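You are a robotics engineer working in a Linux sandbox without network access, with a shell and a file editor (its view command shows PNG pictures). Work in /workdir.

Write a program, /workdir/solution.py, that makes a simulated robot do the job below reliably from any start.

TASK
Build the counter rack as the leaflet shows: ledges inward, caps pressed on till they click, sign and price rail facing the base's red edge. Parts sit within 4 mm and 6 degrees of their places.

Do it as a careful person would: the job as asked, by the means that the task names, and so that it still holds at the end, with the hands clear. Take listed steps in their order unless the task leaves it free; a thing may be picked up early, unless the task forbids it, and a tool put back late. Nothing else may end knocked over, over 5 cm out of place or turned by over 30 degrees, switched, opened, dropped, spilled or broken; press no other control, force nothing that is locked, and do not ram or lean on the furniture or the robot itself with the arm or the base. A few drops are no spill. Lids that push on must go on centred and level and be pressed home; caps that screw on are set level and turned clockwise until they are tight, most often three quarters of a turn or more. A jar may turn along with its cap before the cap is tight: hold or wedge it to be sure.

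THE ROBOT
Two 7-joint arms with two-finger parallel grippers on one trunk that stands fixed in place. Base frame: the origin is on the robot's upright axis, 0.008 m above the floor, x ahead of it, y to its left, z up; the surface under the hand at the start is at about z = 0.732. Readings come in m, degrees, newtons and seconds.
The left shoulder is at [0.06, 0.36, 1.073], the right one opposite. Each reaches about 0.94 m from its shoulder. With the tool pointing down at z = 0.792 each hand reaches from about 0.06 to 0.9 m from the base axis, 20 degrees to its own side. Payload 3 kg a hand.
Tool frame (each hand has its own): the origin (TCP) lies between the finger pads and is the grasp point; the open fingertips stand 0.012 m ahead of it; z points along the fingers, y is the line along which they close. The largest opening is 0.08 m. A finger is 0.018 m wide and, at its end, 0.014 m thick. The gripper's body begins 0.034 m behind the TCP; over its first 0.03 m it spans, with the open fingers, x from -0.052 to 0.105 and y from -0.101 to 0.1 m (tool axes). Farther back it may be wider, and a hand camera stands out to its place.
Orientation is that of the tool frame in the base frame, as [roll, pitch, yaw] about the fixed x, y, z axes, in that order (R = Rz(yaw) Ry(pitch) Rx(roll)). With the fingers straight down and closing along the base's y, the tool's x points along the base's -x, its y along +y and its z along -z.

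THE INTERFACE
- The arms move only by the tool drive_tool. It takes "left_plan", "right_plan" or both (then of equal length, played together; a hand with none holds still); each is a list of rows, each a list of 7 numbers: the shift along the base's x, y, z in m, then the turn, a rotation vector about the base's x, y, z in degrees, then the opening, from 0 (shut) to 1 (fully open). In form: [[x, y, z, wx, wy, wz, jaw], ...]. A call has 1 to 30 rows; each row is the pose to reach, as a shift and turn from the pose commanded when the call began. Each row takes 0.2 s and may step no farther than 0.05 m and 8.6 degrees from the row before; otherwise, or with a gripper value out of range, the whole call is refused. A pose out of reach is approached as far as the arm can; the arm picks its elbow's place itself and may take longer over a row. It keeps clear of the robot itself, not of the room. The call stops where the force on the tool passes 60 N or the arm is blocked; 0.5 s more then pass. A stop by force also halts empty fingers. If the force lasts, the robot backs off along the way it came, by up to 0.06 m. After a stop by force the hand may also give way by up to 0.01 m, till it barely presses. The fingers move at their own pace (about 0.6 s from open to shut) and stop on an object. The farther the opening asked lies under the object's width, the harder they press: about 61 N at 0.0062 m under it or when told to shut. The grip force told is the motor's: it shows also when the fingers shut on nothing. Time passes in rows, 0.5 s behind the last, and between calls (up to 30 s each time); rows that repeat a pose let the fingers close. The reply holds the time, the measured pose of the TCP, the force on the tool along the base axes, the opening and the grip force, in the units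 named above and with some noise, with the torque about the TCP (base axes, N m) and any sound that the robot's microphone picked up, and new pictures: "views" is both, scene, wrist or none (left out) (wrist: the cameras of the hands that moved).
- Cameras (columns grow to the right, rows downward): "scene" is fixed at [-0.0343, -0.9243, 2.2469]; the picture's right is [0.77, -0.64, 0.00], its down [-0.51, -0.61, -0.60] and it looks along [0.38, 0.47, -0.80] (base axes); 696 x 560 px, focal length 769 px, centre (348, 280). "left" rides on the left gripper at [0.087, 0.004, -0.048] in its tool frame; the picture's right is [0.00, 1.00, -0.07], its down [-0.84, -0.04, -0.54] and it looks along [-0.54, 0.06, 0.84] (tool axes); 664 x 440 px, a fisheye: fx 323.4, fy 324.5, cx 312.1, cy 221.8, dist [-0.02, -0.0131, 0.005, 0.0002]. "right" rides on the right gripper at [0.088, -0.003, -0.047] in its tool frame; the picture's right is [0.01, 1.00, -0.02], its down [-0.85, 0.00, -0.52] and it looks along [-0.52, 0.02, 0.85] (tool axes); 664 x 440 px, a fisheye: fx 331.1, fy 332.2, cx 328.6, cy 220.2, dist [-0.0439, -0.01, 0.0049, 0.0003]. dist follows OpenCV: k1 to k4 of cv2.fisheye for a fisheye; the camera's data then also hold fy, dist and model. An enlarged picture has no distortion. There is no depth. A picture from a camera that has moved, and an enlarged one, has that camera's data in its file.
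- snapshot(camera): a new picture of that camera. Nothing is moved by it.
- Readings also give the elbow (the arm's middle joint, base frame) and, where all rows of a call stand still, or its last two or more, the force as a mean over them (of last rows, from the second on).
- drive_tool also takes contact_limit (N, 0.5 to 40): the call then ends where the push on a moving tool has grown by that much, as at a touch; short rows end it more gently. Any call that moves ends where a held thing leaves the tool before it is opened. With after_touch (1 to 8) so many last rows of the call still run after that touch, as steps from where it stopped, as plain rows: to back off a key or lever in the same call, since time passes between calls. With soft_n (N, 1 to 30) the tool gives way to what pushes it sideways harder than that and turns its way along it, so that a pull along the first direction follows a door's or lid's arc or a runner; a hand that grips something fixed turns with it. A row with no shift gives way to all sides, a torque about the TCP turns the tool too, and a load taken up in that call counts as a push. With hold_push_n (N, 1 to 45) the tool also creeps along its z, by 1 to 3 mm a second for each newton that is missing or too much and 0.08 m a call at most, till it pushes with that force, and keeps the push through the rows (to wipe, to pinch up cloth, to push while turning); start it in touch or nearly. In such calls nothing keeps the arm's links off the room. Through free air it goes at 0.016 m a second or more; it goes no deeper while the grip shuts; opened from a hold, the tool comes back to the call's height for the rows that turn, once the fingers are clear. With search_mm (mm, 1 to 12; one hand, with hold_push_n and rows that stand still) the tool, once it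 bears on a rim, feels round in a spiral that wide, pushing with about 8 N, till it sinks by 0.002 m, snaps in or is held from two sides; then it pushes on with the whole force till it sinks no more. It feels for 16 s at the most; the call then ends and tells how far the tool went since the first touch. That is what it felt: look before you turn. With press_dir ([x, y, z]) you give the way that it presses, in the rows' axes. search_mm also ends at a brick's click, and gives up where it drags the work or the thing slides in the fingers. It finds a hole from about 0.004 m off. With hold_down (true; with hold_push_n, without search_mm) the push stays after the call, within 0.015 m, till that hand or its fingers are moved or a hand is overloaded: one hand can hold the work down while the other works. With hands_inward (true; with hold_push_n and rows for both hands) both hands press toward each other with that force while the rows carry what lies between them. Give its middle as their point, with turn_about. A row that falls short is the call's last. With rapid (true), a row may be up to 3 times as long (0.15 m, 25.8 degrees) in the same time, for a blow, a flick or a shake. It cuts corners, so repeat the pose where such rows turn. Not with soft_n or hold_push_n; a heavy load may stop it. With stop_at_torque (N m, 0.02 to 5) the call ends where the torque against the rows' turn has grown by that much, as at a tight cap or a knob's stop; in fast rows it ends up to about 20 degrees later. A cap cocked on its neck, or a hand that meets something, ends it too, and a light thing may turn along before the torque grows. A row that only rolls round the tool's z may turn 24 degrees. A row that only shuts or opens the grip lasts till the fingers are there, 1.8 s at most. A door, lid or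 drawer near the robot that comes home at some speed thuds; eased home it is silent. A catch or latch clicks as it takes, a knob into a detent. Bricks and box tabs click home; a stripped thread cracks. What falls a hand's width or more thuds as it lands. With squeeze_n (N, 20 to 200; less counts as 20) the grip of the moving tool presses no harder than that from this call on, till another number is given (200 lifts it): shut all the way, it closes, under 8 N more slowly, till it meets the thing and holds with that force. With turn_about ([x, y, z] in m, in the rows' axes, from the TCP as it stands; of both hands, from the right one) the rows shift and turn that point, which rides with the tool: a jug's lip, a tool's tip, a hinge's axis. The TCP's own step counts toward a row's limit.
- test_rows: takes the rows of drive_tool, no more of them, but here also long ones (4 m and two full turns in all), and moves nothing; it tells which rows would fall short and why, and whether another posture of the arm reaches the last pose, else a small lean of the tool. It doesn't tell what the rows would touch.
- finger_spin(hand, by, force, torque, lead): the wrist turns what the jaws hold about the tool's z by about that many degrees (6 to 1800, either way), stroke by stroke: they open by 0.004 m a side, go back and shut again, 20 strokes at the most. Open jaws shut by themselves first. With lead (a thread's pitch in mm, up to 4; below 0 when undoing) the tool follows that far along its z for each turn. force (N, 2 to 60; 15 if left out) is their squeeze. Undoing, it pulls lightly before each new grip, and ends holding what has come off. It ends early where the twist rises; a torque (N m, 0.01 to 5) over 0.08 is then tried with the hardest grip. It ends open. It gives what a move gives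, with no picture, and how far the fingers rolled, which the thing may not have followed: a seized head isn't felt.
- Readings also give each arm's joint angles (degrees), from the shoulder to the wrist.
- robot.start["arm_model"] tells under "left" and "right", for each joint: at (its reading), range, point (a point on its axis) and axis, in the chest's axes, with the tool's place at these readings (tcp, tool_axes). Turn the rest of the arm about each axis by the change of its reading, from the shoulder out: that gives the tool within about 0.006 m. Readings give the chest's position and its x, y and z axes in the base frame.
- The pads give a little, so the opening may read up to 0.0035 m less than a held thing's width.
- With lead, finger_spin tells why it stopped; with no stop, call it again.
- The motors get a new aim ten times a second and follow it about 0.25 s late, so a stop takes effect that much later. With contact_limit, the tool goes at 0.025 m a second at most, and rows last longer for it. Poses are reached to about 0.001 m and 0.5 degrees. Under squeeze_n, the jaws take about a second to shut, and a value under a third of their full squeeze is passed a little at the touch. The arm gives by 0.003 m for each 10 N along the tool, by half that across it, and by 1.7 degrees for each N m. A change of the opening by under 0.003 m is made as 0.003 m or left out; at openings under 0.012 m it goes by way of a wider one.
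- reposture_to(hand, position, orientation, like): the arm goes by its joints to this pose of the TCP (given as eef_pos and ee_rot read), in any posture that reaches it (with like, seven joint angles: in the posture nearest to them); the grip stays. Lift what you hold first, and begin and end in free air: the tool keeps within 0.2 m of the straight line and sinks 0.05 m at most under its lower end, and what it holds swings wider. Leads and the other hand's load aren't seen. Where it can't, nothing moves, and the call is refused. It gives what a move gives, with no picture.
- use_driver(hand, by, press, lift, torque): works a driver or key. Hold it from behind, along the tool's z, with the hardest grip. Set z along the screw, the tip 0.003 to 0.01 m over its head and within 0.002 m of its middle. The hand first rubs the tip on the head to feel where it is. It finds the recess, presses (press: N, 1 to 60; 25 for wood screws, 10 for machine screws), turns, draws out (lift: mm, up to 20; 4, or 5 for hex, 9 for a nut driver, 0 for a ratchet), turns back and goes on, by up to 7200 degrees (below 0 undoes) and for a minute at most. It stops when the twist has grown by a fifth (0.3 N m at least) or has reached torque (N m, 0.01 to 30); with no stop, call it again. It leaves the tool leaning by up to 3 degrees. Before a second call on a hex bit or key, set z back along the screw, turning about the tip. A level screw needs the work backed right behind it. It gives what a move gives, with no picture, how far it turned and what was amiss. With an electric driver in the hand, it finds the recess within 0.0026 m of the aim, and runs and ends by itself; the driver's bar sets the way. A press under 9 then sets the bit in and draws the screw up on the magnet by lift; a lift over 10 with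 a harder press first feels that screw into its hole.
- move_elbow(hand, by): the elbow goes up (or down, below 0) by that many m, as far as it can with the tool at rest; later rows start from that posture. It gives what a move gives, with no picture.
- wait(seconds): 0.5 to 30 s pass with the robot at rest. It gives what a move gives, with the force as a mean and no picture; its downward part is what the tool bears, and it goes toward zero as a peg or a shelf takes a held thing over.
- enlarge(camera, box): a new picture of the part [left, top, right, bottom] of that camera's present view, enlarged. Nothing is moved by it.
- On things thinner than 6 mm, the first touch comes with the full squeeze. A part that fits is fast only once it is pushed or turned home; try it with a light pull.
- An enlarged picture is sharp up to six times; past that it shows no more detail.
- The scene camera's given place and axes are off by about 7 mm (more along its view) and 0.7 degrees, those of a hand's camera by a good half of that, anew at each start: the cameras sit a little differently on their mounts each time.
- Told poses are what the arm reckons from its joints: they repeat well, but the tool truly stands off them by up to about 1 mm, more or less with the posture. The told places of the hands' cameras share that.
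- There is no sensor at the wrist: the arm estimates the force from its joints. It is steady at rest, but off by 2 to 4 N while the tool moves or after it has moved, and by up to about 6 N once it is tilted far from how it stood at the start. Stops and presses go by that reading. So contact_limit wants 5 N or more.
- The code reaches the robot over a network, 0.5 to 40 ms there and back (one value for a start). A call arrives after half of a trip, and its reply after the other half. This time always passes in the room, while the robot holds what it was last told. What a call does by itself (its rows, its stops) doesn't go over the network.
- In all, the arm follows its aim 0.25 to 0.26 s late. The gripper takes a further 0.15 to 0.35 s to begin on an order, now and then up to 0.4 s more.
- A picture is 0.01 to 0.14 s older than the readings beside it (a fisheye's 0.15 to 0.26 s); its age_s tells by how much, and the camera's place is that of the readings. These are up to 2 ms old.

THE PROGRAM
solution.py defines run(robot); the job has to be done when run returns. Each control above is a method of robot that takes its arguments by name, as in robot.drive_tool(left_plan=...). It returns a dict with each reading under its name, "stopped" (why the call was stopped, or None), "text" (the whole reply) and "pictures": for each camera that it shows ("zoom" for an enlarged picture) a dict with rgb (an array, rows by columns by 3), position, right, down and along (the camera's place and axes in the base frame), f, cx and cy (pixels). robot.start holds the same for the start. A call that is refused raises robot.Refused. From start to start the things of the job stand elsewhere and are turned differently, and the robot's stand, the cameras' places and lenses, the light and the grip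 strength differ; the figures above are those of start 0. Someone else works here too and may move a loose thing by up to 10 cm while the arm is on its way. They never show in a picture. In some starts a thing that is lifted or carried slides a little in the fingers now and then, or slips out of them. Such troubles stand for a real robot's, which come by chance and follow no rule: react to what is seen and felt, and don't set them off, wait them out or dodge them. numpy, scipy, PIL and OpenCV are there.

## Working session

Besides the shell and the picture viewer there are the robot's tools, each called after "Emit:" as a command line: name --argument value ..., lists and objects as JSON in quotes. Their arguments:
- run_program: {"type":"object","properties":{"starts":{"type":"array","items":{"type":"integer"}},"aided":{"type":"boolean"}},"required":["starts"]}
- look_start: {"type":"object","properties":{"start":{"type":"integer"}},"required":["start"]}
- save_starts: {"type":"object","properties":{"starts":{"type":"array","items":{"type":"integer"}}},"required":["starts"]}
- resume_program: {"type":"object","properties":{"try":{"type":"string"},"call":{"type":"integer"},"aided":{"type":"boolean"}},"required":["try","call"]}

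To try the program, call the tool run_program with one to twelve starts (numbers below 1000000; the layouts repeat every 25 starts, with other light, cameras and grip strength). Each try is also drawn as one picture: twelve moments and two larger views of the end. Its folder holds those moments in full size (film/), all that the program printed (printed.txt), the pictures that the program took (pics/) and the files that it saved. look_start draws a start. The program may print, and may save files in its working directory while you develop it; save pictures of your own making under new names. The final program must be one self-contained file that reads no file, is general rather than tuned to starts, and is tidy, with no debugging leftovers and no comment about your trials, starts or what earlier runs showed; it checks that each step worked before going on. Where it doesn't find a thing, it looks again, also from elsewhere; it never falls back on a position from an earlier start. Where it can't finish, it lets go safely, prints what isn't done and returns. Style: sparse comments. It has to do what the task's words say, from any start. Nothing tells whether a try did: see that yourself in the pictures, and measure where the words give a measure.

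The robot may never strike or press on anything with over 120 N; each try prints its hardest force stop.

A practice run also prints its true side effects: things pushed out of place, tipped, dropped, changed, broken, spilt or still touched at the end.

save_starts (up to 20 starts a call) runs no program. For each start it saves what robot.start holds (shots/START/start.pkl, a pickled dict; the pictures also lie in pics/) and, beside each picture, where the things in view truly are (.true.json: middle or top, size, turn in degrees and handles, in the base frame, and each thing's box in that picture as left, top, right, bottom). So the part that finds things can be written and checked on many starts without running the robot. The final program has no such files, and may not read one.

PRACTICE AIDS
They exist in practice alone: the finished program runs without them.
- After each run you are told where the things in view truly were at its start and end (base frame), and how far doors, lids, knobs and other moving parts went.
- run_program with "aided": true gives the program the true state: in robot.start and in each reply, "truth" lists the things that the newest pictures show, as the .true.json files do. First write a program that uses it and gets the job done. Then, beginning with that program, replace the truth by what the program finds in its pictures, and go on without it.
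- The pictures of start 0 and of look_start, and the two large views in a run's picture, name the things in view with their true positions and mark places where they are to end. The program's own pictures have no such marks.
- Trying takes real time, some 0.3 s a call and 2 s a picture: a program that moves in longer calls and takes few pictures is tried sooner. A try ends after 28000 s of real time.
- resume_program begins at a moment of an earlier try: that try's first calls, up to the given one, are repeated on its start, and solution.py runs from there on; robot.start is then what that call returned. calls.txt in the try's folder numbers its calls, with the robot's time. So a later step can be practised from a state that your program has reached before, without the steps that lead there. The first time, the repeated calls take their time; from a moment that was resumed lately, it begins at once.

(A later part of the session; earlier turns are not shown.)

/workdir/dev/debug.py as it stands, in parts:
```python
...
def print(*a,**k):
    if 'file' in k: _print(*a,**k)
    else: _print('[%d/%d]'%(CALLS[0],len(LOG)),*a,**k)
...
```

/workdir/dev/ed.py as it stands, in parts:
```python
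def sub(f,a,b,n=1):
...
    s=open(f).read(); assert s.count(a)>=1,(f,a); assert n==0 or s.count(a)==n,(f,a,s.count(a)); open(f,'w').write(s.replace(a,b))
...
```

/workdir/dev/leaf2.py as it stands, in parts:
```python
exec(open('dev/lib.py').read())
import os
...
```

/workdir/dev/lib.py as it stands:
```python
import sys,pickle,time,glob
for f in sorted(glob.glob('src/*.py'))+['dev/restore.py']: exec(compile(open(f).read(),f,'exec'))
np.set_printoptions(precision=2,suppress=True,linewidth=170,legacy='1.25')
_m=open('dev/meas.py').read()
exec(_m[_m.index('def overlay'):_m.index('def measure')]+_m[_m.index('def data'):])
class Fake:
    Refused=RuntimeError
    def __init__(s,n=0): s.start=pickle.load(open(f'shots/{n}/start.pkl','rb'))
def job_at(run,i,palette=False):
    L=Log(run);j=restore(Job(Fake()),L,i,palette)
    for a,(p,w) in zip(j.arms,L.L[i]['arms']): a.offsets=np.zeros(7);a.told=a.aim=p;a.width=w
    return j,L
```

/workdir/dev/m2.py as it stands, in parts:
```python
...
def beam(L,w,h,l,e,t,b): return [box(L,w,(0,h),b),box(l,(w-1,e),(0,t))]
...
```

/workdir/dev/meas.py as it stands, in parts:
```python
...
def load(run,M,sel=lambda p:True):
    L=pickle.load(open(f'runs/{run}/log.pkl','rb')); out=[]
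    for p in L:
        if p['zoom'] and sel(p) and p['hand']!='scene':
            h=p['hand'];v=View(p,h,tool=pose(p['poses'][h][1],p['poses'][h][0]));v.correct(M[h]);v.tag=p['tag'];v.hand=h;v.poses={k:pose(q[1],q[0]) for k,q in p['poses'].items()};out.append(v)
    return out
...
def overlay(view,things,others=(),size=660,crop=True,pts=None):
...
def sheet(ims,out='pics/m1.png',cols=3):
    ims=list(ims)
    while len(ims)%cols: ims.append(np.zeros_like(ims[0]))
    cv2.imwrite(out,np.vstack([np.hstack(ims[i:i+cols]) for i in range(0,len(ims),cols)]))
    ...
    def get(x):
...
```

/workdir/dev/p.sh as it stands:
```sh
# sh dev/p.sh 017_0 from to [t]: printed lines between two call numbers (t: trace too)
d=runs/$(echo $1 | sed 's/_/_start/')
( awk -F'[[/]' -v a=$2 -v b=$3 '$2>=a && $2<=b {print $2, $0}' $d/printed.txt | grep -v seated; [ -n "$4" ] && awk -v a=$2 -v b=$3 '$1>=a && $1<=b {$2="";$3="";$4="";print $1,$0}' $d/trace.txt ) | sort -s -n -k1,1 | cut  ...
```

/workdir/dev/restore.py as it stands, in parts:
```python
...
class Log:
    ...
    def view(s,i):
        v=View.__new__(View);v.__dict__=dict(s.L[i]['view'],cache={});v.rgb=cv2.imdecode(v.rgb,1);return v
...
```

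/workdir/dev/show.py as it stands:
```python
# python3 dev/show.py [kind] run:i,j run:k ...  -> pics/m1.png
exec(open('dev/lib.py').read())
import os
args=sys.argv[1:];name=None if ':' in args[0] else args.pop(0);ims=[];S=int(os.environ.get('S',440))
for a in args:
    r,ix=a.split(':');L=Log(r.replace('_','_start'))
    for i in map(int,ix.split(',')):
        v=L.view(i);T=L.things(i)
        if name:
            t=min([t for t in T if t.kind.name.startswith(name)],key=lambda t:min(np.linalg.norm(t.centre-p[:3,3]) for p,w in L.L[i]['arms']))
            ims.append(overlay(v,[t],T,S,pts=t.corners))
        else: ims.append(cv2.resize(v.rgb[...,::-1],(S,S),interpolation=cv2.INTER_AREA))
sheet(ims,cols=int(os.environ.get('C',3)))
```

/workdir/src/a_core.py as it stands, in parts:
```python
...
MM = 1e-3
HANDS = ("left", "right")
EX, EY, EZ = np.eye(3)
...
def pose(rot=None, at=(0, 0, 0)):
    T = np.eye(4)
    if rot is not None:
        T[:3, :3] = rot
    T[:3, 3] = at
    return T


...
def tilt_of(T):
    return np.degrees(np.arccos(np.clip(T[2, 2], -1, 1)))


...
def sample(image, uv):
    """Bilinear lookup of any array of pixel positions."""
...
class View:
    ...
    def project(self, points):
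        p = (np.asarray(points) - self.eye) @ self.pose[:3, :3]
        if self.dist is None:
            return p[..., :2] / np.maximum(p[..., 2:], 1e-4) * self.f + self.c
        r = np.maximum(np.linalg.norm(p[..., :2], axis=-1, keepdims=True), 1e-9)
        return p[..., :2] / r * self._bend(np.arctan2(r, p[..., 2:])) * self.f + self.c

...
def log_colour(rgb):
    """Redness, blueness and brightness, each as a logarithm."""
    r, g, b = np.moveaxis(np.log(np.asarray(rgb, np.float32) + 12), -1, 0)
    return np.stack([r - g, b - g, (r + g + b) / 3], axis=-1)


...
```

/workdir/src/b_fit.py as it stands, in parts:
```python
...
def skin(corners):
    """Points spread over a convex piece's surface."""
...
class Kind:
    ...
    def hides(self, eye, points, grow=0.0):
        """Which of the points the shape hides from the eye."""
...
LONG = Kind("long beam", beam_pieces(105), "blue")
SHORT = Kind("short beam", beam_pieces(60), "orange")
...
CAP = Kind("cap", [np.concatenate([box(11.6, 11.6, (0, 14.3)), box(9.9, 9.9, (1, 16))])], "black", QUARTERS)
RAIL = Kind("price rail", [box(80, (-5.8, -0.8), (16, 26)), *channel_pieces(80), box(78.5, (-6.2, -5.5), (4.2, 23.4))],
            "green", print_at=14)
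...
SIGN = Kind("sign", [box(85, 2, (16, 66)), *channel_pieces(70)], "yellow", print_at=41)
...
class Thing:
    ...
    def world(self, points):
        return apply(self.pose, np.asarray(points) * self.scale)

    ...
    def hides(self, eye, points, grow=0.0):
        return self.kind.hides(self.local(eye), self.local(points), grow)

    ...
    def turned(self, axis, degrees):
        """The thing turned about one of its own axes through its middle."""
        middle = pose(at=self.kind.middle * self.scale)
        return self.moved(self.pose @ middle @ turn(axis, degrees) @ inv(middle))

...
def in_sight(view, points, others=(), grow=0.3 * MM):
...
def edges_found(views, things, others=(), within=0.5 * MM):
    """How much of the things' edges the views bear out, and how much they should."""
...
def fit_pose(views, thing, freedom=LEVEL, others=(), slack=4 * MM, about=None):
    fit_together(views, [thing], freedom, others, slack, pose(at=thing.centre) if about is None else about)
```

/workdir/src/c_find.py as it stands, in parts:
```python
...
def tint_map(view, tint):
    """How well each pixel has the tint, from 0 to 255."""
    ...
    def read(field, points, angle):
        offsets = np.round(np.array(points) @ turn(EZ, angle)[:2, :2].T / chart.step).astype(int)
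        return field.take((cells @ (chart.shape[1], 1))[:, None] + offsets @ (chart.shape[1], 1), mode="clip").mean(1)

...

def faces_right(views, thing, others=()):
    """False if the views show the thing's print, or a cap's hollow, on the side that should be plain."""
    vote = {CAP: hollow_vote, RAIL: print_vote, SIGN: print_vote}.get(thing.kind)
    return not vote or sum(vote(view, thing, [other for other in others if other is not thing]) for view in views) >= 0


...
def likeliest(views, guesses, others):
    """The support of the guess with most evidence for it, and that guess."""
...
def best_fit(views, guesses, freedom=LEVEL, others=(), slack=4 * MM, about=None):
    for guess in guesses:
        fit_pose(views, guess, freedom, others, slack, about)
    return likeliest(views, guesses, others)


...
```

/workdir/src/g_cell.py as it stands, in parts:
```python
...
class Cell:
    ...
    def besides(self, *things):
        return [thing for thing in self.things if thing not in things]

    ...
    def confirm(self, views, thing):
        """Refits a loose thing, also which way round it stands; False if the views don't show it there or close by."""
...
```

View /workdir/pics/m1.png

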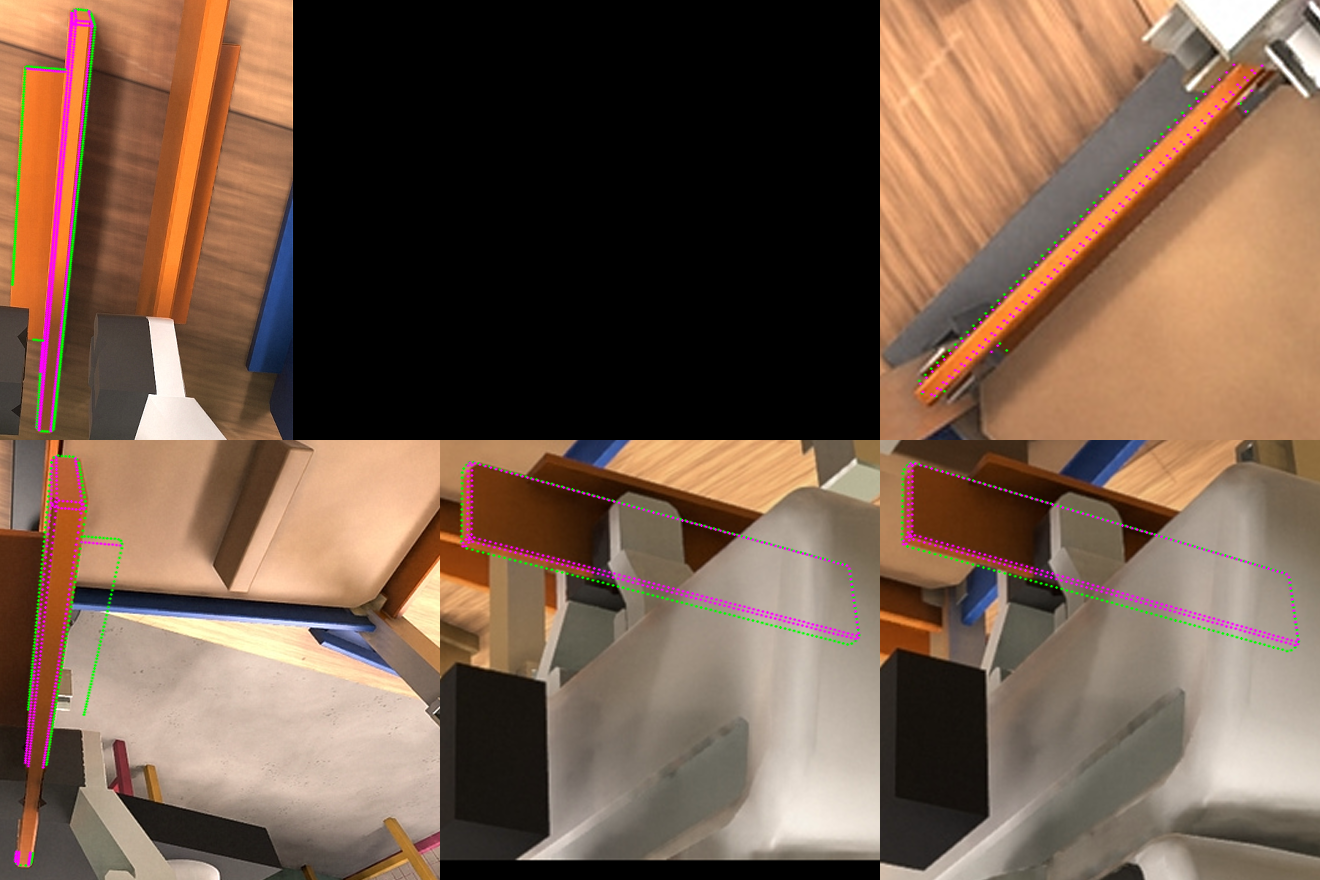

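```bash
cd /workdir && export OMP_NUM_THREADS=1 && cat dev/restore.py dev/debug.py | head -150; cat > dev/t1.py <<'E'
exec(open('dev/lib.py').read())
L=Log('035_18');ims=[]
for i,name in ((33,'short'),(148,'short'),(153,'short'),(123,'long'),(174,'long'),(27,'long')):
    v=L.view(i);T=L.things(i)
    hand=[p for p,w in L.L[i]['arms']][HANDS.index(v.hand)]
    t=min([t for t in T if t.kind.name.startswith(name)],key=lambda t:np.linalg.norm(t.centre-hand[:3,3]))
    others=[o for o in T if o is not t]
    for yaw in (0,180):
        g=t.turned(EZ,yaw);fit_pose([v],g,(2,2,0,0,0,2),others,3*MM)
        print(i,yaw,edges_found([v],[g],others))
    ims.append(overlay(v,[t],T,440,pts=np.vstack([t.corners,t.turned(EZ,180).corners])))
sheet(ims,cols=3)
E
python3 dev/t1.py
```

```text
import pickle
ALLK=[BASE,POST,LONG,SHORT,BOARD,CAP,RAIL,SIGN,LEAFLET,POST_STAND,POST_CUP,SIGN_STAND]
def kind_of(n,k): return min([K for K in ALLK if K.name==n],key=lambda K:abs(len(K.skin)-k))
class Log:
    def __init__(s,run):
        if 'start' not in run: run=run.replace('_','_start')
        D=pickle.load(open(f'/workdir/runs/{run}/log.pkl','rb'));s.L=D['log'];s.truth=dict(D['truth']);s.start=D.get('start')
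    def view(s,i):
        v=View.__new__(View);v.__dict__=dict(s.L[i]['view'],cache={});v.rgb=cv2.imdecode(v.rgb,1);return v
    def things(s,i): return [Thing(kind_of(n,k),T if np.isscalar(c) else T@turn(EY,10),np.max(c)) for n,T,c,k in s.L[i]['things']]
def seat_all(T,skip=None):
    R=Rack(next(t for t in T if t.kind is BASE))
    for seat in R.seats:
        try: P=seat.place()
        except AttributeError: break
        c=Thing(seat.kind,P,R.base.scale).centre
        seat.thing=next((t for t in T if t.kind is seat.kind and t is not skip and np.linalg.norm(t.centre-c)<.006),None)
        seat.clicked=bool(seat.thing) and seat.kind is CAP
    return R
def restore(j,L,i,palette=True):
    from scipy.optimize import least_squares
    e=L.L[i];T=L.things(i);j.bench=Bench(*e['bench']);j.scale=T[0].scale
    for a in j.arms:
        a.crank,a.neck,a.sense=.088,.207,-a.side
        V=[x['view'] for x in L.L[22:] if x['view']['hand']==a.hand][:60]
        def res(x):
            D=[inv(v['pose'])@twist(x[6:]@v['screws'])@v['told']@twist(x[:6]) for v in V]
            return np.concatenate([np.append(d[:3,3],rotvec(d[:3,:3])) for d in D]+[x*1e-3])
        x=least_squares(res,np.zeros(13)).x;a.tune(twist(x[:6]),x[6:])
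        if e['held'] is not None and e['view']['hand']==a.hand: a.held,a.grip,a.jaw=T[e['held']],e['grip'],0.0
    j.rack=seat_all(T,None if e['held'] is None else T[e['held']]);j.stock=T
    for n,P,Q in e['lost']:
        t=Thing(kind_of(n,0),P,j.scale);t.lost,t.taken_from=True,Q;T.append(t)
    for t in T:
        if t.kind in (SIGN,RAIL,POST): t.home=min([u.pose for u in L.things(23) if u.kind is t.kind],key=lambda P:apart(P,t.pose)[0])
    j.sited=len(j.rack.things)>1 or apart(j.rack.base.pose,L.things(21)[0].pose)[0]>.03
    if j.sited:
        j.planned=finished_rack(j.rack.base.moved(j.rack.base.pose)).things[:-2];j.reserved=[j.planned[0].world(box(0.11,0.17,0.0))]
    j.palette=Palette([L.view(k) for k in range(20)],L.things(22),j.bench) if palette else True
    return j


# ---- debug harness
import pickle,time,traceback
np.set_printoptions(precision=2,suppress=True,linewidth=170)
_run=run;LOG=[];VIEWS=[];JOB=[];CALLS=[0]
_init=Job.__init__
RESUME=None
def _i(self,robot):
    if RESUME: robot.start=dict(robot.start,pictures={h:robot._r.snapshot(camera=h)['pictures'][h] for h in HANDS})
    _init(self,robot);JOB.append(self)
    if RESUME: restore(self,Log(RESUME[0]),RESUME[1])
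Job.__init__=_i
_look=Arm.look
def _l(self,*a,**k):
    v=_look(self,*a,**k);j=JOB[0]
    if len(LOG)==20:
        for e,w in zip(LOG,VIEWS): e['view'].update(pose=w.pose,eye=w.eye);w.cache={}
    d=dict(v.__dict__,cache={},blockers=[],rgb=cv2.imencode('.jpg',v.rgb,[cv2.IMWRITE_JPEG_QUALITY,97,cv2.IMWRITE_JPEG_SAMPLING_FACTOR,cv2.IMWRITE_JPEG_SAMPLING_FACTOR_444])[1])
    VIEWS.append(v) if len(VIEWS)<20 else 0
    LOG.append(dict(view=d,arms=[(a.pose,a.width) for a in j.arms],call=CALLS[0],by=[f.name for f in traceback.extract_stack()[-6:-1]],held=j.things.index(self.held) if self.held else None,grip=self.grip,
        lost=[(t.kind.name,t.pose,t.taken_from) for t in j.lost],bench=(j.bench.level,j.bench.sides),
        things=[(t.kind.name,t.pose,t.scale,len(t.kind.skin)) for t in j.things]))
    return v
Arm.look=_l
class Spy:
    def __init__(self,robot): self._r=robot;self.start=robot.start;self.Refused=robot.Refused;self.f=open('trace.txt','w');self.truth=[];self.h='left'
    def __getattr__(self,name):
        def call(**k):
            r=getattr(self._r,name)(**k);CALLS[0]+=1
            h=self.h=k['hand'] if 'hand' in k else 'left' if 'left_plan' in k else 'right' if 'right_plan' in k else self.h
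            extra=[l for l in r['text'].split('\n') if not l.startswith(('left_','right_','left joints','right joints','time_s','chest'))]
            if name!='enlarge': print(CALLS[0],name,r.get('time_s'),traceback.extract_stack()[-3].name,h,r.get(h+'_eef_pos'),r.get(h+'_contact_force'),r.get(h+'_gripper_width'),' '.join(extra)[:300],file=self.f)
            if 'heard' in r['text']: print('  HEARD',re.findall('heard.*',r['text']))
            if 'leant' in r['text']: print('  LEANT',re.findall('.*leant.*',r['text']))
            if r.get('truth'): self.truth.append((CALLS[0],r['truth']))
            return r
        return call
DROPS={}
DROP=[None,None];DICE=[];DROPPED=[]
_take=Fitter.take
def _t(self,arm,thing,grasp):
    if not DICE: DICE.append(np.random.default_rng(int(self.robot.start['pictures']['left']['rgb'].sum())%100000))
    d=DICE[0];DROP[:]=None,thing
    if thing not in DROPPED and d.random()<DROPS.get(thing.kind.name,0): DROP[0]=int(d.integers(6,44))
    _take(self,arm,thing,grasp)
Fitter.take=_t
_drive=drive_arms
def drive_arms(robot,plans,**o):
    a=next(iter(plans));P=list(plans[a])
    if a.held and a.held is DROP[1] and DROP[0] is not None and not o and len(P):
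        n=DROP[0];DROP[0]-=len(P)
        if DROP[0]<0:
            DROP[0]=None;DROPPED.append(a.held);P=(P+P[-1:]*3)[:n+3][:30];rows=a.rows(P)
            for r in rows[-3:]: r[6]=min(1,(a.width+.014)/.08)
            print('DROP',a.held.kind.name,n,a.held.moved(P[-2]@a.grip).centre)
            a.read(robot.drive_tool(**{a.hand+'_plan':rows}));a.aim=P[-1]
            return _drive(robot,{a:[a.aim]}) or 'regripped'
    return _drive(robot,plans,**o)
_print=print
def print(*a,**k):
    if 'file' in k: _print(*a,**k)
    else: _print('[%d/%d]'%(CALLS[0],len(LOG)),*a,**k)
def run(robot):
    spy=Spy(robot);t0=time.time();c0=time.process_time()
    try: _run(spy)
    except Exception: print(traceback.format_exc()[-1500:])
    pickle.dump(dict(log=LOG,truth=spy.truth),open('log.pkl','wb'));spy.f.close()
    _print(' '*3000,'\nreal %.0f cpu %.0f mem %d'%(time.time()-t0,time.process_time()-c0,__import__('resource').getrusage(0).ru_maxrss/1024))
33 0 (22.55740746883447, 24.639931337712124)
33 180 (27.942792250535536, 30.903197295110047)
148 0 (27.072710936462098, 28.303441859720195)
148 180 (32.0002639069944, 33.95698255428675)
153 0 (31.63476965421121, 33.180008374121954)
153 180 (27.179973747840023, 27.592839428821755)
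123 0 (17.04530983750978, 17.070660874867695)
123 180 (20.186179538036754, 22.75472279107809)
174 0 (22.914086956362585, 28.42577953779095)
174 180 (21.73063926698354, 22.169905510927705)
27 0 (21.41484312857955, 22.042443874260684)
27 180 (22.70920737005487, 28.20674606086097)
```

View /workdir/pics/m1.png

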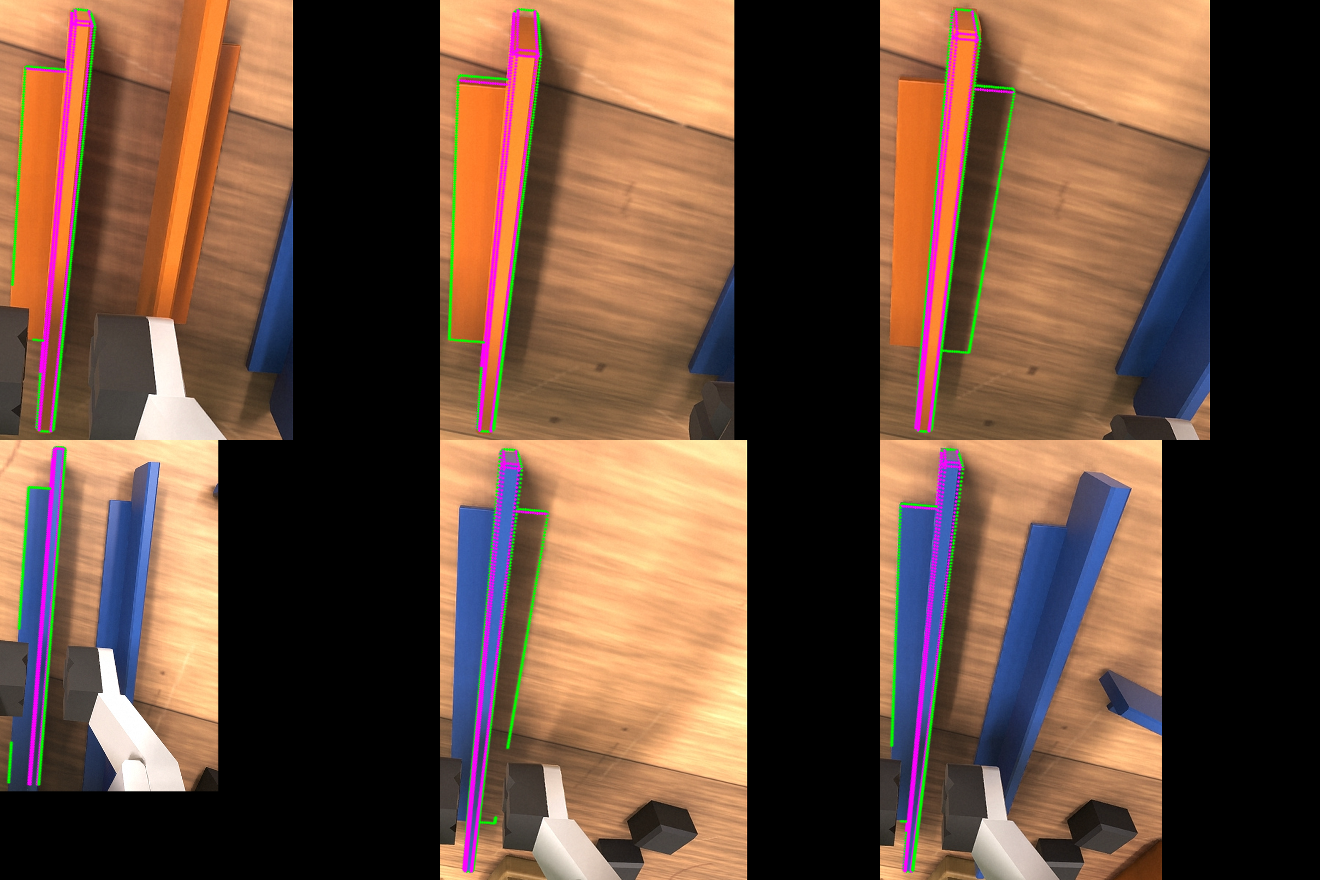

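```bash
cd /workdir && export OMP_NUM_THREADS=1 && cp -r src data/src_bak7 && ls runs | awk -F_ '{print $1}' | sort | uniq -c | tail -15; ls runs/*/log.pkl | wc -l; sed -n 135,162p src/c_find.py; sed -n 175,217p src/a_core.py; df -h . | tail -1
```

```text
      1 019
      1 020
      1 021
      1 022
      1 023
     10 026
      7 027
      7 028
      1 029
      1 030
      1 031
      7 032
      7 033
      7 034
      7 035
83


def locate(chart, views, kind, scale, level, count=1, others=(), least=0.55):
    """Up to `count` things of a kind that stand upright on a level."""
    main = kind.pieces[0] * scale
    size, rest = np.ptp(main, axis=0)[:2], shift(*-main.mean(0)[:2], level)
    yaws = QUARTERS[::1 if np.ptp(size) < MM else 2]
    found, tries = [], 0
    for score, T in rectangles(chart, views, level + main[:, 2].max(), size, kind.tint, count + 20):
        if tries > count + 5 or len(found) == count and found[-1][0] > score * (0.95 - 0.8 * least):
            break
        known = [*others, *(thing for _, thing in found)]
        guesses = [Thing(kind, T @ turn(EZ, yaw) @ rest, scale) for yaw in yaws[:len(yaws) // len(kind.symmetries)]]
        if any(overlap(guesses[0], other) for other in known):
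            continue
        near, tries = best_views(views, guesses[0], known), tries + 1
        jogged = [guess.moved(T @ shift(x * MM, y * MM) @ inv(T) @ guess.pose) for guess in guesses
                  for x, y in ((0, 0), (7, 0), (-7, 0), (0, 4), (0, -4))]
        for guess in jogged:
            fit_pose(near, guess, others=known)
        worth, thing = likeliest(near, [guess for guess in jogged if faces_right(views, guess, known)], known)
        print('   located',kind.name,round(score,2),T[:2,3],round(worth,2))  #D
        if worth > least and not any(overlap(thing, other) for other in known):
            found = sorted([*found, (score * (worth - 0.8 * least), thing)], key=first, reverse=True)[:count]
    return [thing for _, thing in found]


def size_up(views, base, level):
        valid &= np.arange(self.shape[0])[:, None] * H[2, 1] + H[2, 2] > -np.arange(self.shape[1]) * H[2, 0]
        return warp(view.rgb if image is None else image, H), valid


def behind_hand(view, points):
    """Which points the camera's own gripper hides."""
    if view.tool is None:
        return np.zeros(points.shape[:-1], bool)
    to_tool = inv(view.tool)
    eye = apply(to_tool, view.eye)
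    d = (apply(to_tool, points) - eye).astype(np.float32)
    d[np.abs(d) < 1e-7] = 1e-7
    w = view.width / 2
    boxes = [((-0.03, -0.105, -0.1), (0.023, 0.105, -0.033))]
    for side in (-1, 1):
        boxes.append(((-0.0105, side * (w - 0.0015), -0.012), (0.0105, side * (w + 0.017), 0.0135)))
        boxes.append(((-0.013, side * (w + 0.004), -0.04), (0.013, side * (w + 0.03), -0.004)))
    hidden = np.zeros(points.shape[:-1], bool)
    for a, b in boxes:
        ta, tb = np.float32(a - eye) / d, np.float32(b - eye) / d
        enter, leave = np.minimum(ta, tb).max(-1), np.maximum(ta, tb).min(-1)
        hidden |= (enter < leave) & (enter < 1) & (leave > 0)
    return hidden


def clear_part(view):
    """Where the gripper leaves the picture free, at a quarter of its size."""
    if "clear" not in view.cache:
        uv = 4 * np.stack(np.indices(view.size[::-1] // 4)[::-1], axis=-1)
        clear = view.inside(uv, 0) & ~behind_hand(view, view.eye + view.rays(uv))
        view.cache["clear"] = clear.astype(np.uint8) * 255
    return view.cache["clear"]


def log_colour(rgb):
    """Redness, blueness and brightness, each as a logarithm."""
    r, g, b = np.moveaxis(np.log(np.asarray(rgb, np.float32) + 12), -1, 0)
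    return np.stack([r - g, b - g, (r + g + b) / 3], axis=-1)


def wood_colour(colours):
    warm = colours[(colours[..., 0] - colours[..., 1] > 0.28) & (colours[..., 0] > 0.02)]
    return np.median(warm if len(warm) > 100 else colours.reshape(-1, 3), axis=0)
/dev/vda        252G   17G   66G  20% /
```

```bash
cd /workdir && export OMP_NUM_THREADS=1 && cat > dev/ledge.py <<'E'
exec(open('dev/lib.py').read())
out=[]
for run in sys.argv[1:]:
    L=Log(run)
    for i,e in enumerate(L.L):
        by=e['by']
        if i<22: continue
        ctx=next((k for k in ('look_again','set_down','line_up','mount','check_rack') if k in by),None)
        if not ctx: continue
        T=L.things(i);beams=[t for t in T if t.kind in (LONG,SHORT)]
        if ctx!='check_rack':
            near=min(T,key=lambda t:min(np.linalg.norm(t.world(t.kind.skin[::7])-p[:3,3],axis=1).min() for p,w in e['arms']))
            beams=[b for b in beams if b is near]
        elif i%3: continue
        else: beams=[b for b in beams if b.pose[2,3]>e['bench'][0]+.03]
        if not beams: continue
        v=L.view(i)
        for b in beams:
            others=[o for o in T if o is not b];res=[]
            for g in (b,b.turned(EZ,180)):
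                P=g.world([(x,y*MM,2.9*MM) for x in np.linspace(-.95,.95,30)*b.kind.pieces[1][:,0].max() for y in (6,9,12)])
                s=in_sight(v,P,others)&~g.hides(v.eye,P)
                if s.sum()<15: res+=[s.sum(),np.nan,np.nan];continue
                uv=v.project(P[s])
                top=g.world([(x,0,24*MM) for x in np.linspace(-.95,.95,30)*b.kind.high[0]])
                c=np.median(log_colour(sample(v.rgb,v.project(top))),axis=0)
                d=np.linalg.norm((log_colour(sample(v.rgb,uv))-c)[:,:2],axis=1)
                res+=[s.sum(),sample(tint_map(v,b.kind.tint),uv).mean()/255,np.median(d)]
            out.append((run,i,ctx,b.kind.name,round(tilt_of(b.pose)),*res))
pickle.dump(out,open('data/ledge_%s.pkl'%sys.argv[1],'wb'))
E
rm -f data/ledge_*; ls runs/*/log.pkl | cut -d/ -f2 | grep -E "^0(27|28|32|33|34|35)" > data/full.txt; time (cat data/full.txt | xargs -n7 -P2 python3 dev/ledge.py)
cat > dev/t2.py <<'E'
import pickle,glob,numpy as np
np.set_printoptions(precision=2,suppress=True,linewidth=170)
R=sum((pickle.load(open(f,'rb')) for f in glob.glob('data/ledge_*.pkl')),[])
for ctx in ('look_again','set_down','line_up','mount','check_rack'):
  for k in ('long beam','short beam'):
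    A=np.array([r[5:] for r in R if r[2]==ctx and r[3]==k and r[4]<10],float)
    if not len(A): continue
    q=(0,1,5,50,95,99,100)
    print(ctx,k,len(A),np.isfinite(A[:,1]).sum(),np.isfinite(A[:,4]).sum());print('  tint',np.nanpercentile(A[:,1],q),np.nanpercentile(A[:,4],q));print('  dist',np.nanpercentile(A[:,2],q),np.nanpercentile(A[:,5],q))
E
python3 dev/t2.py
```

```text
look_again long beam 127 127 127
  tint [0.   0.   0.46 0.98 1.   1.   1.  ] [0.   0.   0.   0.   0.   0.59 1.  ]
  dist [0.03 0.04 0.06 0.11 0.19 0.52 0.98] [0.04 0.05 0.66 0.9  1.21 1.32 1.37]
look_again short beam 107 107 107
  tint [0.   0.   0.23 1.   1.   1.   1.  ] [0.   0.   0.   0.   0.02 0.99 1.  ]
  dist [0.01 0.07 0.08 0.22 0.68 0.86 1.01] [0.03 0.08 0.26 0.55 1.17 1.32 1.34]
set_down long beam 178 178 178
  tint [0.53 0.57 0.71 0.99 1.   1.   1.  ] [0.   0.   0.   0.   0.   0.11 0.25]
  dist [0.04 0.05 0.07 0.13 0.4  0.52 0.53] [0.45 0.46 0.6  0.9  1.25 1.4  1.52]
set_down short beam 122 113 113
  tint [0.43 0.51 0.8  1.   1.   1.   1.  ] [0.   0.   0.   0.   0.14 0.33 0.45]
  dist [0.05 0.07 0.08 0.21 0.51 0.87 1.13] [0.17 0.21 0.26 0.52 1.1  1.34 1.53]
line_up long beam 788 609 592
  tint [0.1  0.29 0.58 0.93 1.   1.   1.  ] [0.   0.   0.   0.   0.02 0.3  0.43]
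  dist [0.03 0.04 0.05 0.15 0.9  0.97 1.01] [0.02 0.03 0.05 0.7  1.08 1.33 1.49]
line_up short beam 790 436 416
  tint [0.   0.   0.48 1.   1.   1.   1.  ] [0.   0.   0.   0.   0.2  0.56 0.99]
  dist [0.03 0.05 0.07 0.41 1.11 1.18 1.47] [0.01 0.02 0.08 0.49 1.08 1.28 1.59]
mount long beam 148 114 111
  tint [0.37 0.41 0.5  1.   1.   1.   1.  ] [0.   0.   0.   0.   0.   0.01 0.01]
  dist [0.07 0.07 0.09 0.15 0.51 0.64 0.71] [0.45 0.47 0.54 0.89 1.19 1.28 1.31]
mount short beam 136 101 103
  tint [0.   0.37 0.74 1.   1.   1.   1.  ] [0.   0.   0.   0.   0.09 0.35 1.  ]
  dist [0.05 0.07 0.08 0.29 0.69 0.8  1.26] [0.26 0.37 0.44 0.68 1.14 1.31 1.87]
check_rack long beam 929 132 426
  tint [0.   0.   0.   0.98 1.   1.   1.  ] [0.   0.   0.   0.   0.5  0.62 0.78]
  dist [0.04 0.05 0.07 0.18 0.85 0.99 1.09] [0.01 0.21 0.31 0.73 1.3  1.73 1.92]
check_rack short beam 1005 180 339
  tint [0.   0.   0.18 1.   1.   1.   1.  ] [0.   0.   0.   0.   0.29 0.56 0.85]
  dist [0.05 0.07 0.1  0.27 0.96 1.22 1.29] [0.04 0.12 0.29 0.74 1.39 1.72 1.9 ]
real	0m31.351s
user	0m57.209s
sys	0m2.311s
```

```bash
cd /workdir && cat >> dev/t2.py <<'E'
print()
for r in R:
    if r[4]<10 and r[6]-r[9]<.25: print(r[:5],np.array(r[5:],float))
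print([ (r[:5],np.array(r[5:],float)) for r in R if r[4]>=10 and r[6]-r[9]<.25])
E
python3 dev/t2.py | sed -n '31,$p' | cut -c1-600
```

```text
('028_start176', 124, 'line_up', 'short beam', 0) [17.    0.    0.34 19.    0.04  0.42]
('028_start176', 126, 'line_up', 'short beam', 0) [17.    0.01  0.32 17.    0.56  0.2 ]
('028_start176', 138, 'line_up', 'long beam', 0) [19.    0.1   0.12 90.    0.    0.38]
('028_start56', 135, 'check_rack', 'long beam', 0) [30.    0.    0.8  90.    0.    0.57]
('028_start56', 146, 'line_up', 'short beam', 0) [21.    0.    0.14 18.    0.    0.27]
('028_start56', 148, 'line_up', 'short beam', 0) [21.    0.    0.16 18.    0.    0.28]
('028_start56', 168, 'check_rack', 'short beam', 0) [90.    0.23  0.21 90.    0.04  0.5 ]
('034_start75', 141, 'line_up', 'long beam', 0) [21.    0.23  0.09 21.    0.    0.69]
('034_start75', 143, 'line_up', 'long beam', 0) [21.    0.23  0.09 24.    0.    0.71]
('034_start75', 204, 'check_rack', 'long beam', 4) [30.    0.21  0.66 90.    0.    0.79]
('034_start75', 225, 'check_rack', 'short beam', 0) [30.    0.    0.37 90.    0.01  0.27]
('034_start78', 127, 'look_again', 'long beam', 0) [79.    0.    0.61 72.    0.8   0.39]
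('034_start78', 135, 'check_rack', 'long beam', 0) [29.    0.02  0.87 90.    0.    0.78]
('034_start80', 66, 'look_again', 'short beam', 0) [90.    0.19  0.16 90.    0.    0.35]
('034_start80', 84, 'look_again', 'long beam', 0) [62.    0.    0.03 63.    0.    0.04]
('034_start80', 243, 'check_rack', 'short beam', 0) [25.    0.01  0.5  90.    0.    0.84]
('034_start81', 98, 'look_again', 'short beam', 0) [90.    0.    0.44 90.    0.89  0.24]
('034_start81', 103, 'look_again', 'short beam', 0) [90.    0.    0.34 90.    0.77  0.2 ]
('034_start83', 258, 'check_rack', 'long beam', 3) [30.    0.    1.09 90.    0.    0.95]
('033_start51', 107, 'look_again', 'long beam', 0) [48.    0.    0.03 68.    0.    0.04]
('033_start51', 216, 'check_rack', 'short beam', 0) [28.    0.02  0.4  90.    0.    0.71]
('033_start54', 44, 'look_again', 'short beam', 0) [90.    0.    0.7  60.    1.    0.11]
('033_start54', 94, 'look_again', 'short beam', 0) [81.    0.    0.01 30.    0.    0.03]
('033_start60', 192, 'check_rack', 'short beam', 0) [30.    0.12  0.12 90.    0.01  0.29]
('033_start60', 222, 'check_rack', 'long beam', 4) [22.    0.    0.66 90.    0.    0.91]
('033_start61', 216, 'check_rack', 'short beam', 0) [30.    0.03  0.43 90.    0.04  0.68]
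('027_start110', 195, 'check_rack', 'short beam', 0) [19.    0.    0.28 90.    0.    0.4 ]
('027_start134', 174, 'check_rack', 'long beam', 4) [28.    0.01  0.91 84.    0.    1.14]
('027_start26', 102, 'line_up', 'long beam', 0) [22.    0.12  0.06 90.    0.    0.06]
('027_start33', 115, 'line_up', 'short beam', 0) [24.    0.09  0.13 24.    0.    0.33]
('027_start33', 117, 'line_up', 'short beam', 0) [21.    0.1   0.11 21.    0.    0.37]
('032_start152', 108, 'line_up', 'long beam', 0) [26.    0.14  0.06 90.    0.    0.05]
('032_start152', 153, 'check_rack', 'long beam', 0) [30.    0.01  0.54 90.    0.    0.6 ]
('032_start57', 300, 'check_rack', 'long beam', 4) [24.    0.    0.74 90.    0.    1.01]
('032_start57', 312, 'check_rack', 'long beam', 4) [30.    0.    0.85 90.    0.    1.05]
('032_start57', 333, 'check_rack', 'long beam', 4) [30.    0.    0.77 90.    0.    1.  ]
('032_start57', 345, 'check_rack', 'long beam', 4) [30.    0.    0.85 90.    0.    1.05]
('032_start57', 357, 'check_rack', 'long beam', 4) [30.    0.    0.84 90.    0.    1.06]
('032_start57', 378, 'check_rack', 'long beam', 4) [30.    0.    0.77 90.    0.    1.  ]
('032_start57', 402, 'check_rack', 'long beam', 0) [30.    0.1   0.37 90.    0.    0.58]
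('032_start58', 104, 'line_up', 'short beam', 0) [16.    0.96  0.21 17.    0.88  0.14]
('032_start58', 142, 'line_up', 'short beam', 0) [21.    0.24  0.11 21.    0.    0.36]
('032_start58', 165, 'check_rack', 'long beam', 0) [16.    0.    0.93 90.    0.    0.65]
('032_start58', 231, 'check_rack', 'long beam', 0) [18.    0.    0.92 90.    0.    0.64]
('032_start59', 369, 'check_rack', 'long beam', 0) [30.    0.24  0.66 90.    0.    0.79]
('032_start60', 174, 'check_rack', 'long beam', 0) [16.    0.    0.7  78.    0.    0.52]
('032_start60', 258, 'check_rack', 'long beam', 4) [18.    0.    0.67 90.    0.    0.91]
('032_start61', 117, 'check_rack', 'long beam', 0) [30.    0.    1.02 90.    0.    0.74]
('032_start61', 252, 'check_rack', 'short beam', 0) [30.    0.07  0.5  90.    0.05  0.81]
('035_start14', 255, 'check_rack', 'long beam', 3) [30.    0.    0.68 90.    0.    0.62]
('035_start15', 201, 'check_rack', 'short beam', 0) [30.    0.1   0.37 90.    0.    0.65]
('035_start16', 213, 'check_rack', 'short beam', 0) [30.    0.19  0.21 90.    0.    0.4 ]
('035_start18', 153, 'look_again', 'short beam', 0) [90.    0.    0.67 90.    1.    0.08]
('035_start18', 154, 'line_up', 'short beam', 0) [54.    0.    0.7  54.    0.99  0.12]
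('035_start18', 156, 'line_up', 'short beam', 0) [54.    0.    0.7  54.    0.99  0.13]
('035_start18', 158, 'mount', 'short beam', 0) [90.    0.    0.52 90.    0.35  0.53]
('035_start18', 174, 'look_again', 'long beam', 0) [83.    0.    0.98 59.    1.    0.06]
[]
```

```bash
cd /workdir && export OMP_NUM_THREADS=1 && cat dev/ed.py && grep -E "confirm (post|long|short)" runs/0{27,28,32,33,34,35}_*/printed.txt | awk '$NF>45' | sed 's/runs.//;s/.printed.txt://' | awk -F'[[/]' '$2>105' | cut -c1-110; python3 - <<'E'
exec(open('dev/ed.py').read())
sub('c_find','''def faces_right(views, thing, others=()):
    """False if the views show the thing's print, or a cap's hollow, on the side that should be plain."""
    vote = {CAP: hollow_vote, RAIL: print_vote, SIGN: print_vote}.get(thing.kind)
''','''def ledge_vote(view, beam, others):
    """Goes by colour, as the beam's shadow can have the outline of a ledge."""
    strip = [(x * beam.kind.high[0], y * MM, 3.4 * MM) for x in np.linspace(-0.7, 0.7, 30) for y in (6, 9, 12)]
    vote = 0.0
    for sign, guess in ((1, beam), (-1, beam.turned(EZ, 180))):
        points = guess.world(strip)
        seen = in_sight(view, points, [*others, guess])
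        if seen.sum() < 25:
            return 0.0
        vote += sign * sample(tint_map(view, beam.kind.tint), view.project(points[seen])).mean() / 255
    return vote * (abs(vote) > 0.25)


def faces_right(views, thing, others=()):
    """False if the views show the thing's print, hollow or ledge on the side that should be plain."""
    vote = {CAP: hollow_vote, RAIL: print_vote, SIGN: print_vote, LONG: ledge_vote, SHORT: ledge_vote}.get(thing.kind)
''')
sub('c_find','''        fit_pose(views, guess, freedom, others, slack, about)
    return likeliest(views, guesses, others)''','''        fit_pose(views, guess, freedom, others, slack, about)
    return likeliest(views, [guess for guess in guesses if faces_right(views, guess, others)] or guesses, others)''')
E
cat > dev/t1.py <<'E'
exec(open('dev/lib.py').read())
for run,ix in (('035_18',(33,148,153,123,174,27)),('034_78',(127,)),('034_81',(98,103)),('033_54',(44,))):
  for i in ix:
    j,L=job_at(run,i);v=L.view(i)
    hand=[p for p,w in L.L[i]['arms']][HANDS.index(v.hand)]
    t=min([t for t in j.things if t.kind in (LONG,SHORT)],key=lambda t:np.linalg.norm(t.world(t.kind.skin)-hand[:3,3],axis=1).min())
    print(run,i,ledge_vote(v,t,j.besides(t)),end='');j.confirm([v],t)
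E
python3 dev/t1.py
```

```text
def sub(f,a,b,n=1):
    f=f if '/' in f else 'src/'+f.replace('.py','')+'.py'
    s=open(f).read(); assert s.count(a)>=1,(f,a); assert n==0 or s.count(a)==n,(f,a,s.count(a)); open(f,'w').write(s.replace(a,b))
def cut(f,a,b,new):
    f=f if '/' in f else 'src/'+f.replace('.py','')+'.py'
    s=open(f).read(); i=s.index(a); j=s.index(b,i) if b else len(s); open(f,'w').write(s[:i]+new+s[j:])
028_start176[261/48]    confirm short beam 0.72 [0.03 4.35] 179.98
028_start176[318/64]    confirm short beam 0.93 [ 0.42 -1.79] 179.77
028_start176[448/84]    confirm short beam 0.83 [0.11 1.25] 179.88
028_start53[244/46]    confirm long beam 0.9 [0.59 0.05] 179.95
032_start54[500/100]    confirm long beam 0.39 [-0.06 -0.01] 179.33
032_start59[286/56]    confirm short beam 0.87 [ 0.34 -1.65] 178.92
032_start59[446/87]    confirm short beam 0.84 [-0.38  1.86] 178.76
033_start54[113/30]    confirm short beam 0.94 [ 0.43 -0.64] 179.93
033_start54[223/45]    confirm short beam 0.94 [-0.29  0.62] 179.88
033_start54[480/95]    confirm short beam 0.3 [-0.2  -0.69] 179.89
034_start81[337/59]    confirm short beam 0.93 [ 0.73 -0.48] 179.88
034_start81[337/59]    confirm short beam 0.83 [-0.1  -0.37] 179.37
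034_start81[538/99]    confirm short beam 0.95 [-0.88  0.53] 179.9
034_start81[564/104]    confirm short beam 0.98 [-0.12  0.07] 179.8
034_start83[476/104]    confirm long beam 0.79 [0.54 2.68] 179.63
034_start83[747/156]    confirm long beam 0.91 [-0.41 -3.81] 179.6
035_start18[166/34]    confirm short beam 0.88 [ 0.16 -0.35] 179.78
035_start18[350/70]    confirm short beam 0.89 [-0.71  0.02] 179.99
035_start18[619/124]    confirm long beam 0.87 [ 0.21 -0.18] 179.94
035_start18[738/149]    confirm short beam 0.93 [1.15 0.04] 180.0
035_start18[853/175]    confirm long beam 0.96 [0.29 0.07] 179.99
035_18 33 0.9957949444838177   confirm short beam 0.9 [ 0.2  -0.33] 0.23
035_18 148 1.0   confirm short beam 0.94 [ 0.95 -0.03] 0.02
035_18 153 -1.0   confirm short beam 0.97 [-0.7  -0.12] 180.0
035_18 123 0.9963488843813387   confirm long beam 0.97 [ 0.33 -0.13] 0.09
035_18 174 -1.0   confirm long beam 0.96 [0.29 0.07] 179.99
035_18 27 1.0   confirm long beam 0.95 [-0.37 -0.24] 0.11
034_78 127 -0.8368067226890755   jogged 0.24 0.63 [-11.44   4.14]
   confirm long beam 0.24 [-1.49  0.07] 179.93
034_81 98 -0.8877559912854031   confirm short beam 0.95 [-0.88  0.53] 179.9
034_81 103 -0.7686710239651416   confirm short beam 0.98 [-0.12  0.07] 179.8
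033_54 44 -1.0   confirm short beam 0.94 [-0.26  0.61] 179.87
```

```bash
cd /workdir && export OMP_NUM_THREADS=1; W=190 sh dev/p.sh 035_14 1005 1180; awk '$1>=1028 && $1<=1037 || $1>=1125 && $1<=1135' runs/035_start14/trace.txt | cut -c1-260; ls runs/035_start14; python3 dev/show.py sign 035_14:222,223,224,235,247,246
```

```text
[1010/199]   HEARD ['heard: snap']
[1010/199]    pressed True [-7.  -2.5 42.4] 0.7103256569908067
[1016/201]    costs [[0.9]]
[1016/201] take sign left [0.86 0.39 0.78] 0 [-14.02  -0.97  70.03] [ 0.    0.14 -0.99]
[1026/202]    confirm sign 0.97 [-0.37 -0.5 ] 0.2
[1032/202]    width 3.4 4.0
[1033/202] mount sign left
[1035/202]   HEARD ['heard: thud']
[1035/202] Setback: a sign slipped out of the fingers
[1052/206]    hunt sign 0.93 0.30 [0.81 0.04 0.74] 95 low -2.5
[1064/209]    hunt sign 0.88 0.53 [0.81 0.04 0.74] 95 low -0.4
[1064/209]    jogged 0.69 0.82 [ 5.98 -1.29]
[1064/209]    confirm price rail 0.82 [ 5.98 -1.29] 0.02
[1078/213]    rack 0.75 [-0.4  -0.01] 0.03
[1078/213]    costs [[99]]
[1078/213]    costs [[99]]
[1078/213] Setback: no hand can take a sign
[1093/217]    hunt sign 0.92 0.12 [0.81 0.04 0.74] 98 low -3.7
[1106/220]    hunt sign 0.76 0.02 [0.81 0.04 0.74] 102 low -6.3
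[1121/224]    rack 0.79 [ 0.04 -0.12] 0.02
[1121/224]    costs [[99]]
[1121/224] take sign left [0.81 0.04 0.74] 102 [-73.4  -18.04   8.01] [0.71 0.71 0.  ]
[1126/225]    jogged 0.66 0.66 [0.95 5.44]
[1126/225]    confirm sign 0.66 [ 0.69 -0.78] 0.16
[1132/225]    width 0.0 16.0
[1134/225] Setback: the fingers missed a sign
[1148/229]    hunt sign 0.91 0.40 [0.81 0.04 0.74] 96 low -2.4
[1161/232]    hunt sign 0.83 0.55 [0.81 0.04 0.74] 97 low -0.7
[1161/232]    confirm price rail 0.91 [-0.44  0.3 ] 0.39
[1175/236]    rack 0.79 [-0.19  0.18] 0.01
[1175/236]    costs [[99]]
[1175/236]    costs [[99]]
[1175/236] Setback: no hand can take a sign
1028 drive_tool 1472.3 drive_arms left [0.8652, 0.4033, 0.8459] [-1.2, 0.3, 0.1] 0.017 
1029 drive_tool 1473.0 drive_arms left [0.8642, 0.4035, 0.8462] [0.1, 0.7, 0.4] 0.017 
1030 drive_tool 1473.7 drive_arms left [0.8657, 0.4044, 0.8444] [-0.6, 0.1, 1.4] 0.017 
1031 drive_tool 1475.2 drive_arms left [0.865, 0.4044, 0.8213] [-0.5, -0.1, 0.6] 0.017 
1032 drive_tool 1476.4 drive_arms left [0.865, 0.4044, 0.8213] [-0.4, -0.1, 1.3] 0.0034 
1033 drive_tool 1478.3 drive_arms left [0.8651, 0.4043, 0.856] [-0.5, 1.8, -0.2] 0.0034 
1034 drive_tool 1480.6 drive_arms left [0.8129, 0.237, 0.9324] [-1.0, 1.3, -2.1] 0.0034 
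1035 drive_tool 1482.7 drive_arms left [0.7606, 0.0711, 1.009] [-0.6, 1.9, 1.2] 0.0 heard: thud stopped in row 8 (left hand): the held thing left the tool; the commanded pose is now the measured one
1036 drive_tool 1483.8 drive_arms left [0.7606, 0.0711, 1.0092] [-0.4, 1.7, 1.0] 0.013 
1037 drive_tool 1485.4 drive_arms left [0.7613, 0.1426, 1.0457] [0.3, -0.8, 0.0] 0.013 
1125 wait 1677.2 glance left [0.8011, 0.1161, 0.8041] [-0.7, 1.0, -0.6] 0.0798 
1127 drive_tool 1679.6 drive_arms left [0.799, 0.1156, 0.7886] [-1.0, 0.4, 1.2] 0.0288 
1128 drive_tool 1680.3 drive_arms left [0.799, 0.1156, 0.7887] [-1.0, 0.5, 1.1] 0.0288 
1129 drive_tool 1681.0 drive_arms left [0.7982, 0.1162, 0.7877] [-0.9, 0.6, 0.7] 0.0288 
1130 drive_tool 1681.8 drive_arms left [0.7987, 0.1168, 0.7882] [-0.9, 1.1, -1.4] 0.0288 
1131 drive_tool 1683.3 drive_arms left [0.7935, 0.1171, 0.7637] [-0.2, -0.1, 0.1] 0.0288 
1132 drive_tool 1684.4 drive_arms left [0.7935, 0.1171, 0.7638] [-1.5, 0.4, 0.2] 0.0 
1133 drive_tool 1685.5 drive_arms left [0.7935, 0.1171, 0.7638] [-1.4, 0.4, 0.1] 0.0239 
1134 drive_tool 1686.8 drive_arms left [0.802, 0.1166, 0.8036] [-1.4, 1.3, -1.6] 0.0239 
1135 drive_tool 1688.8 drive_arms left [0.8021, 0.1168, 0.9238] [-0.3, 0.4, -1.4] 0.0239 
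calls.txt
film
film.png
log.pkl
pics
printed.txt
solution.py
trace.txt
```

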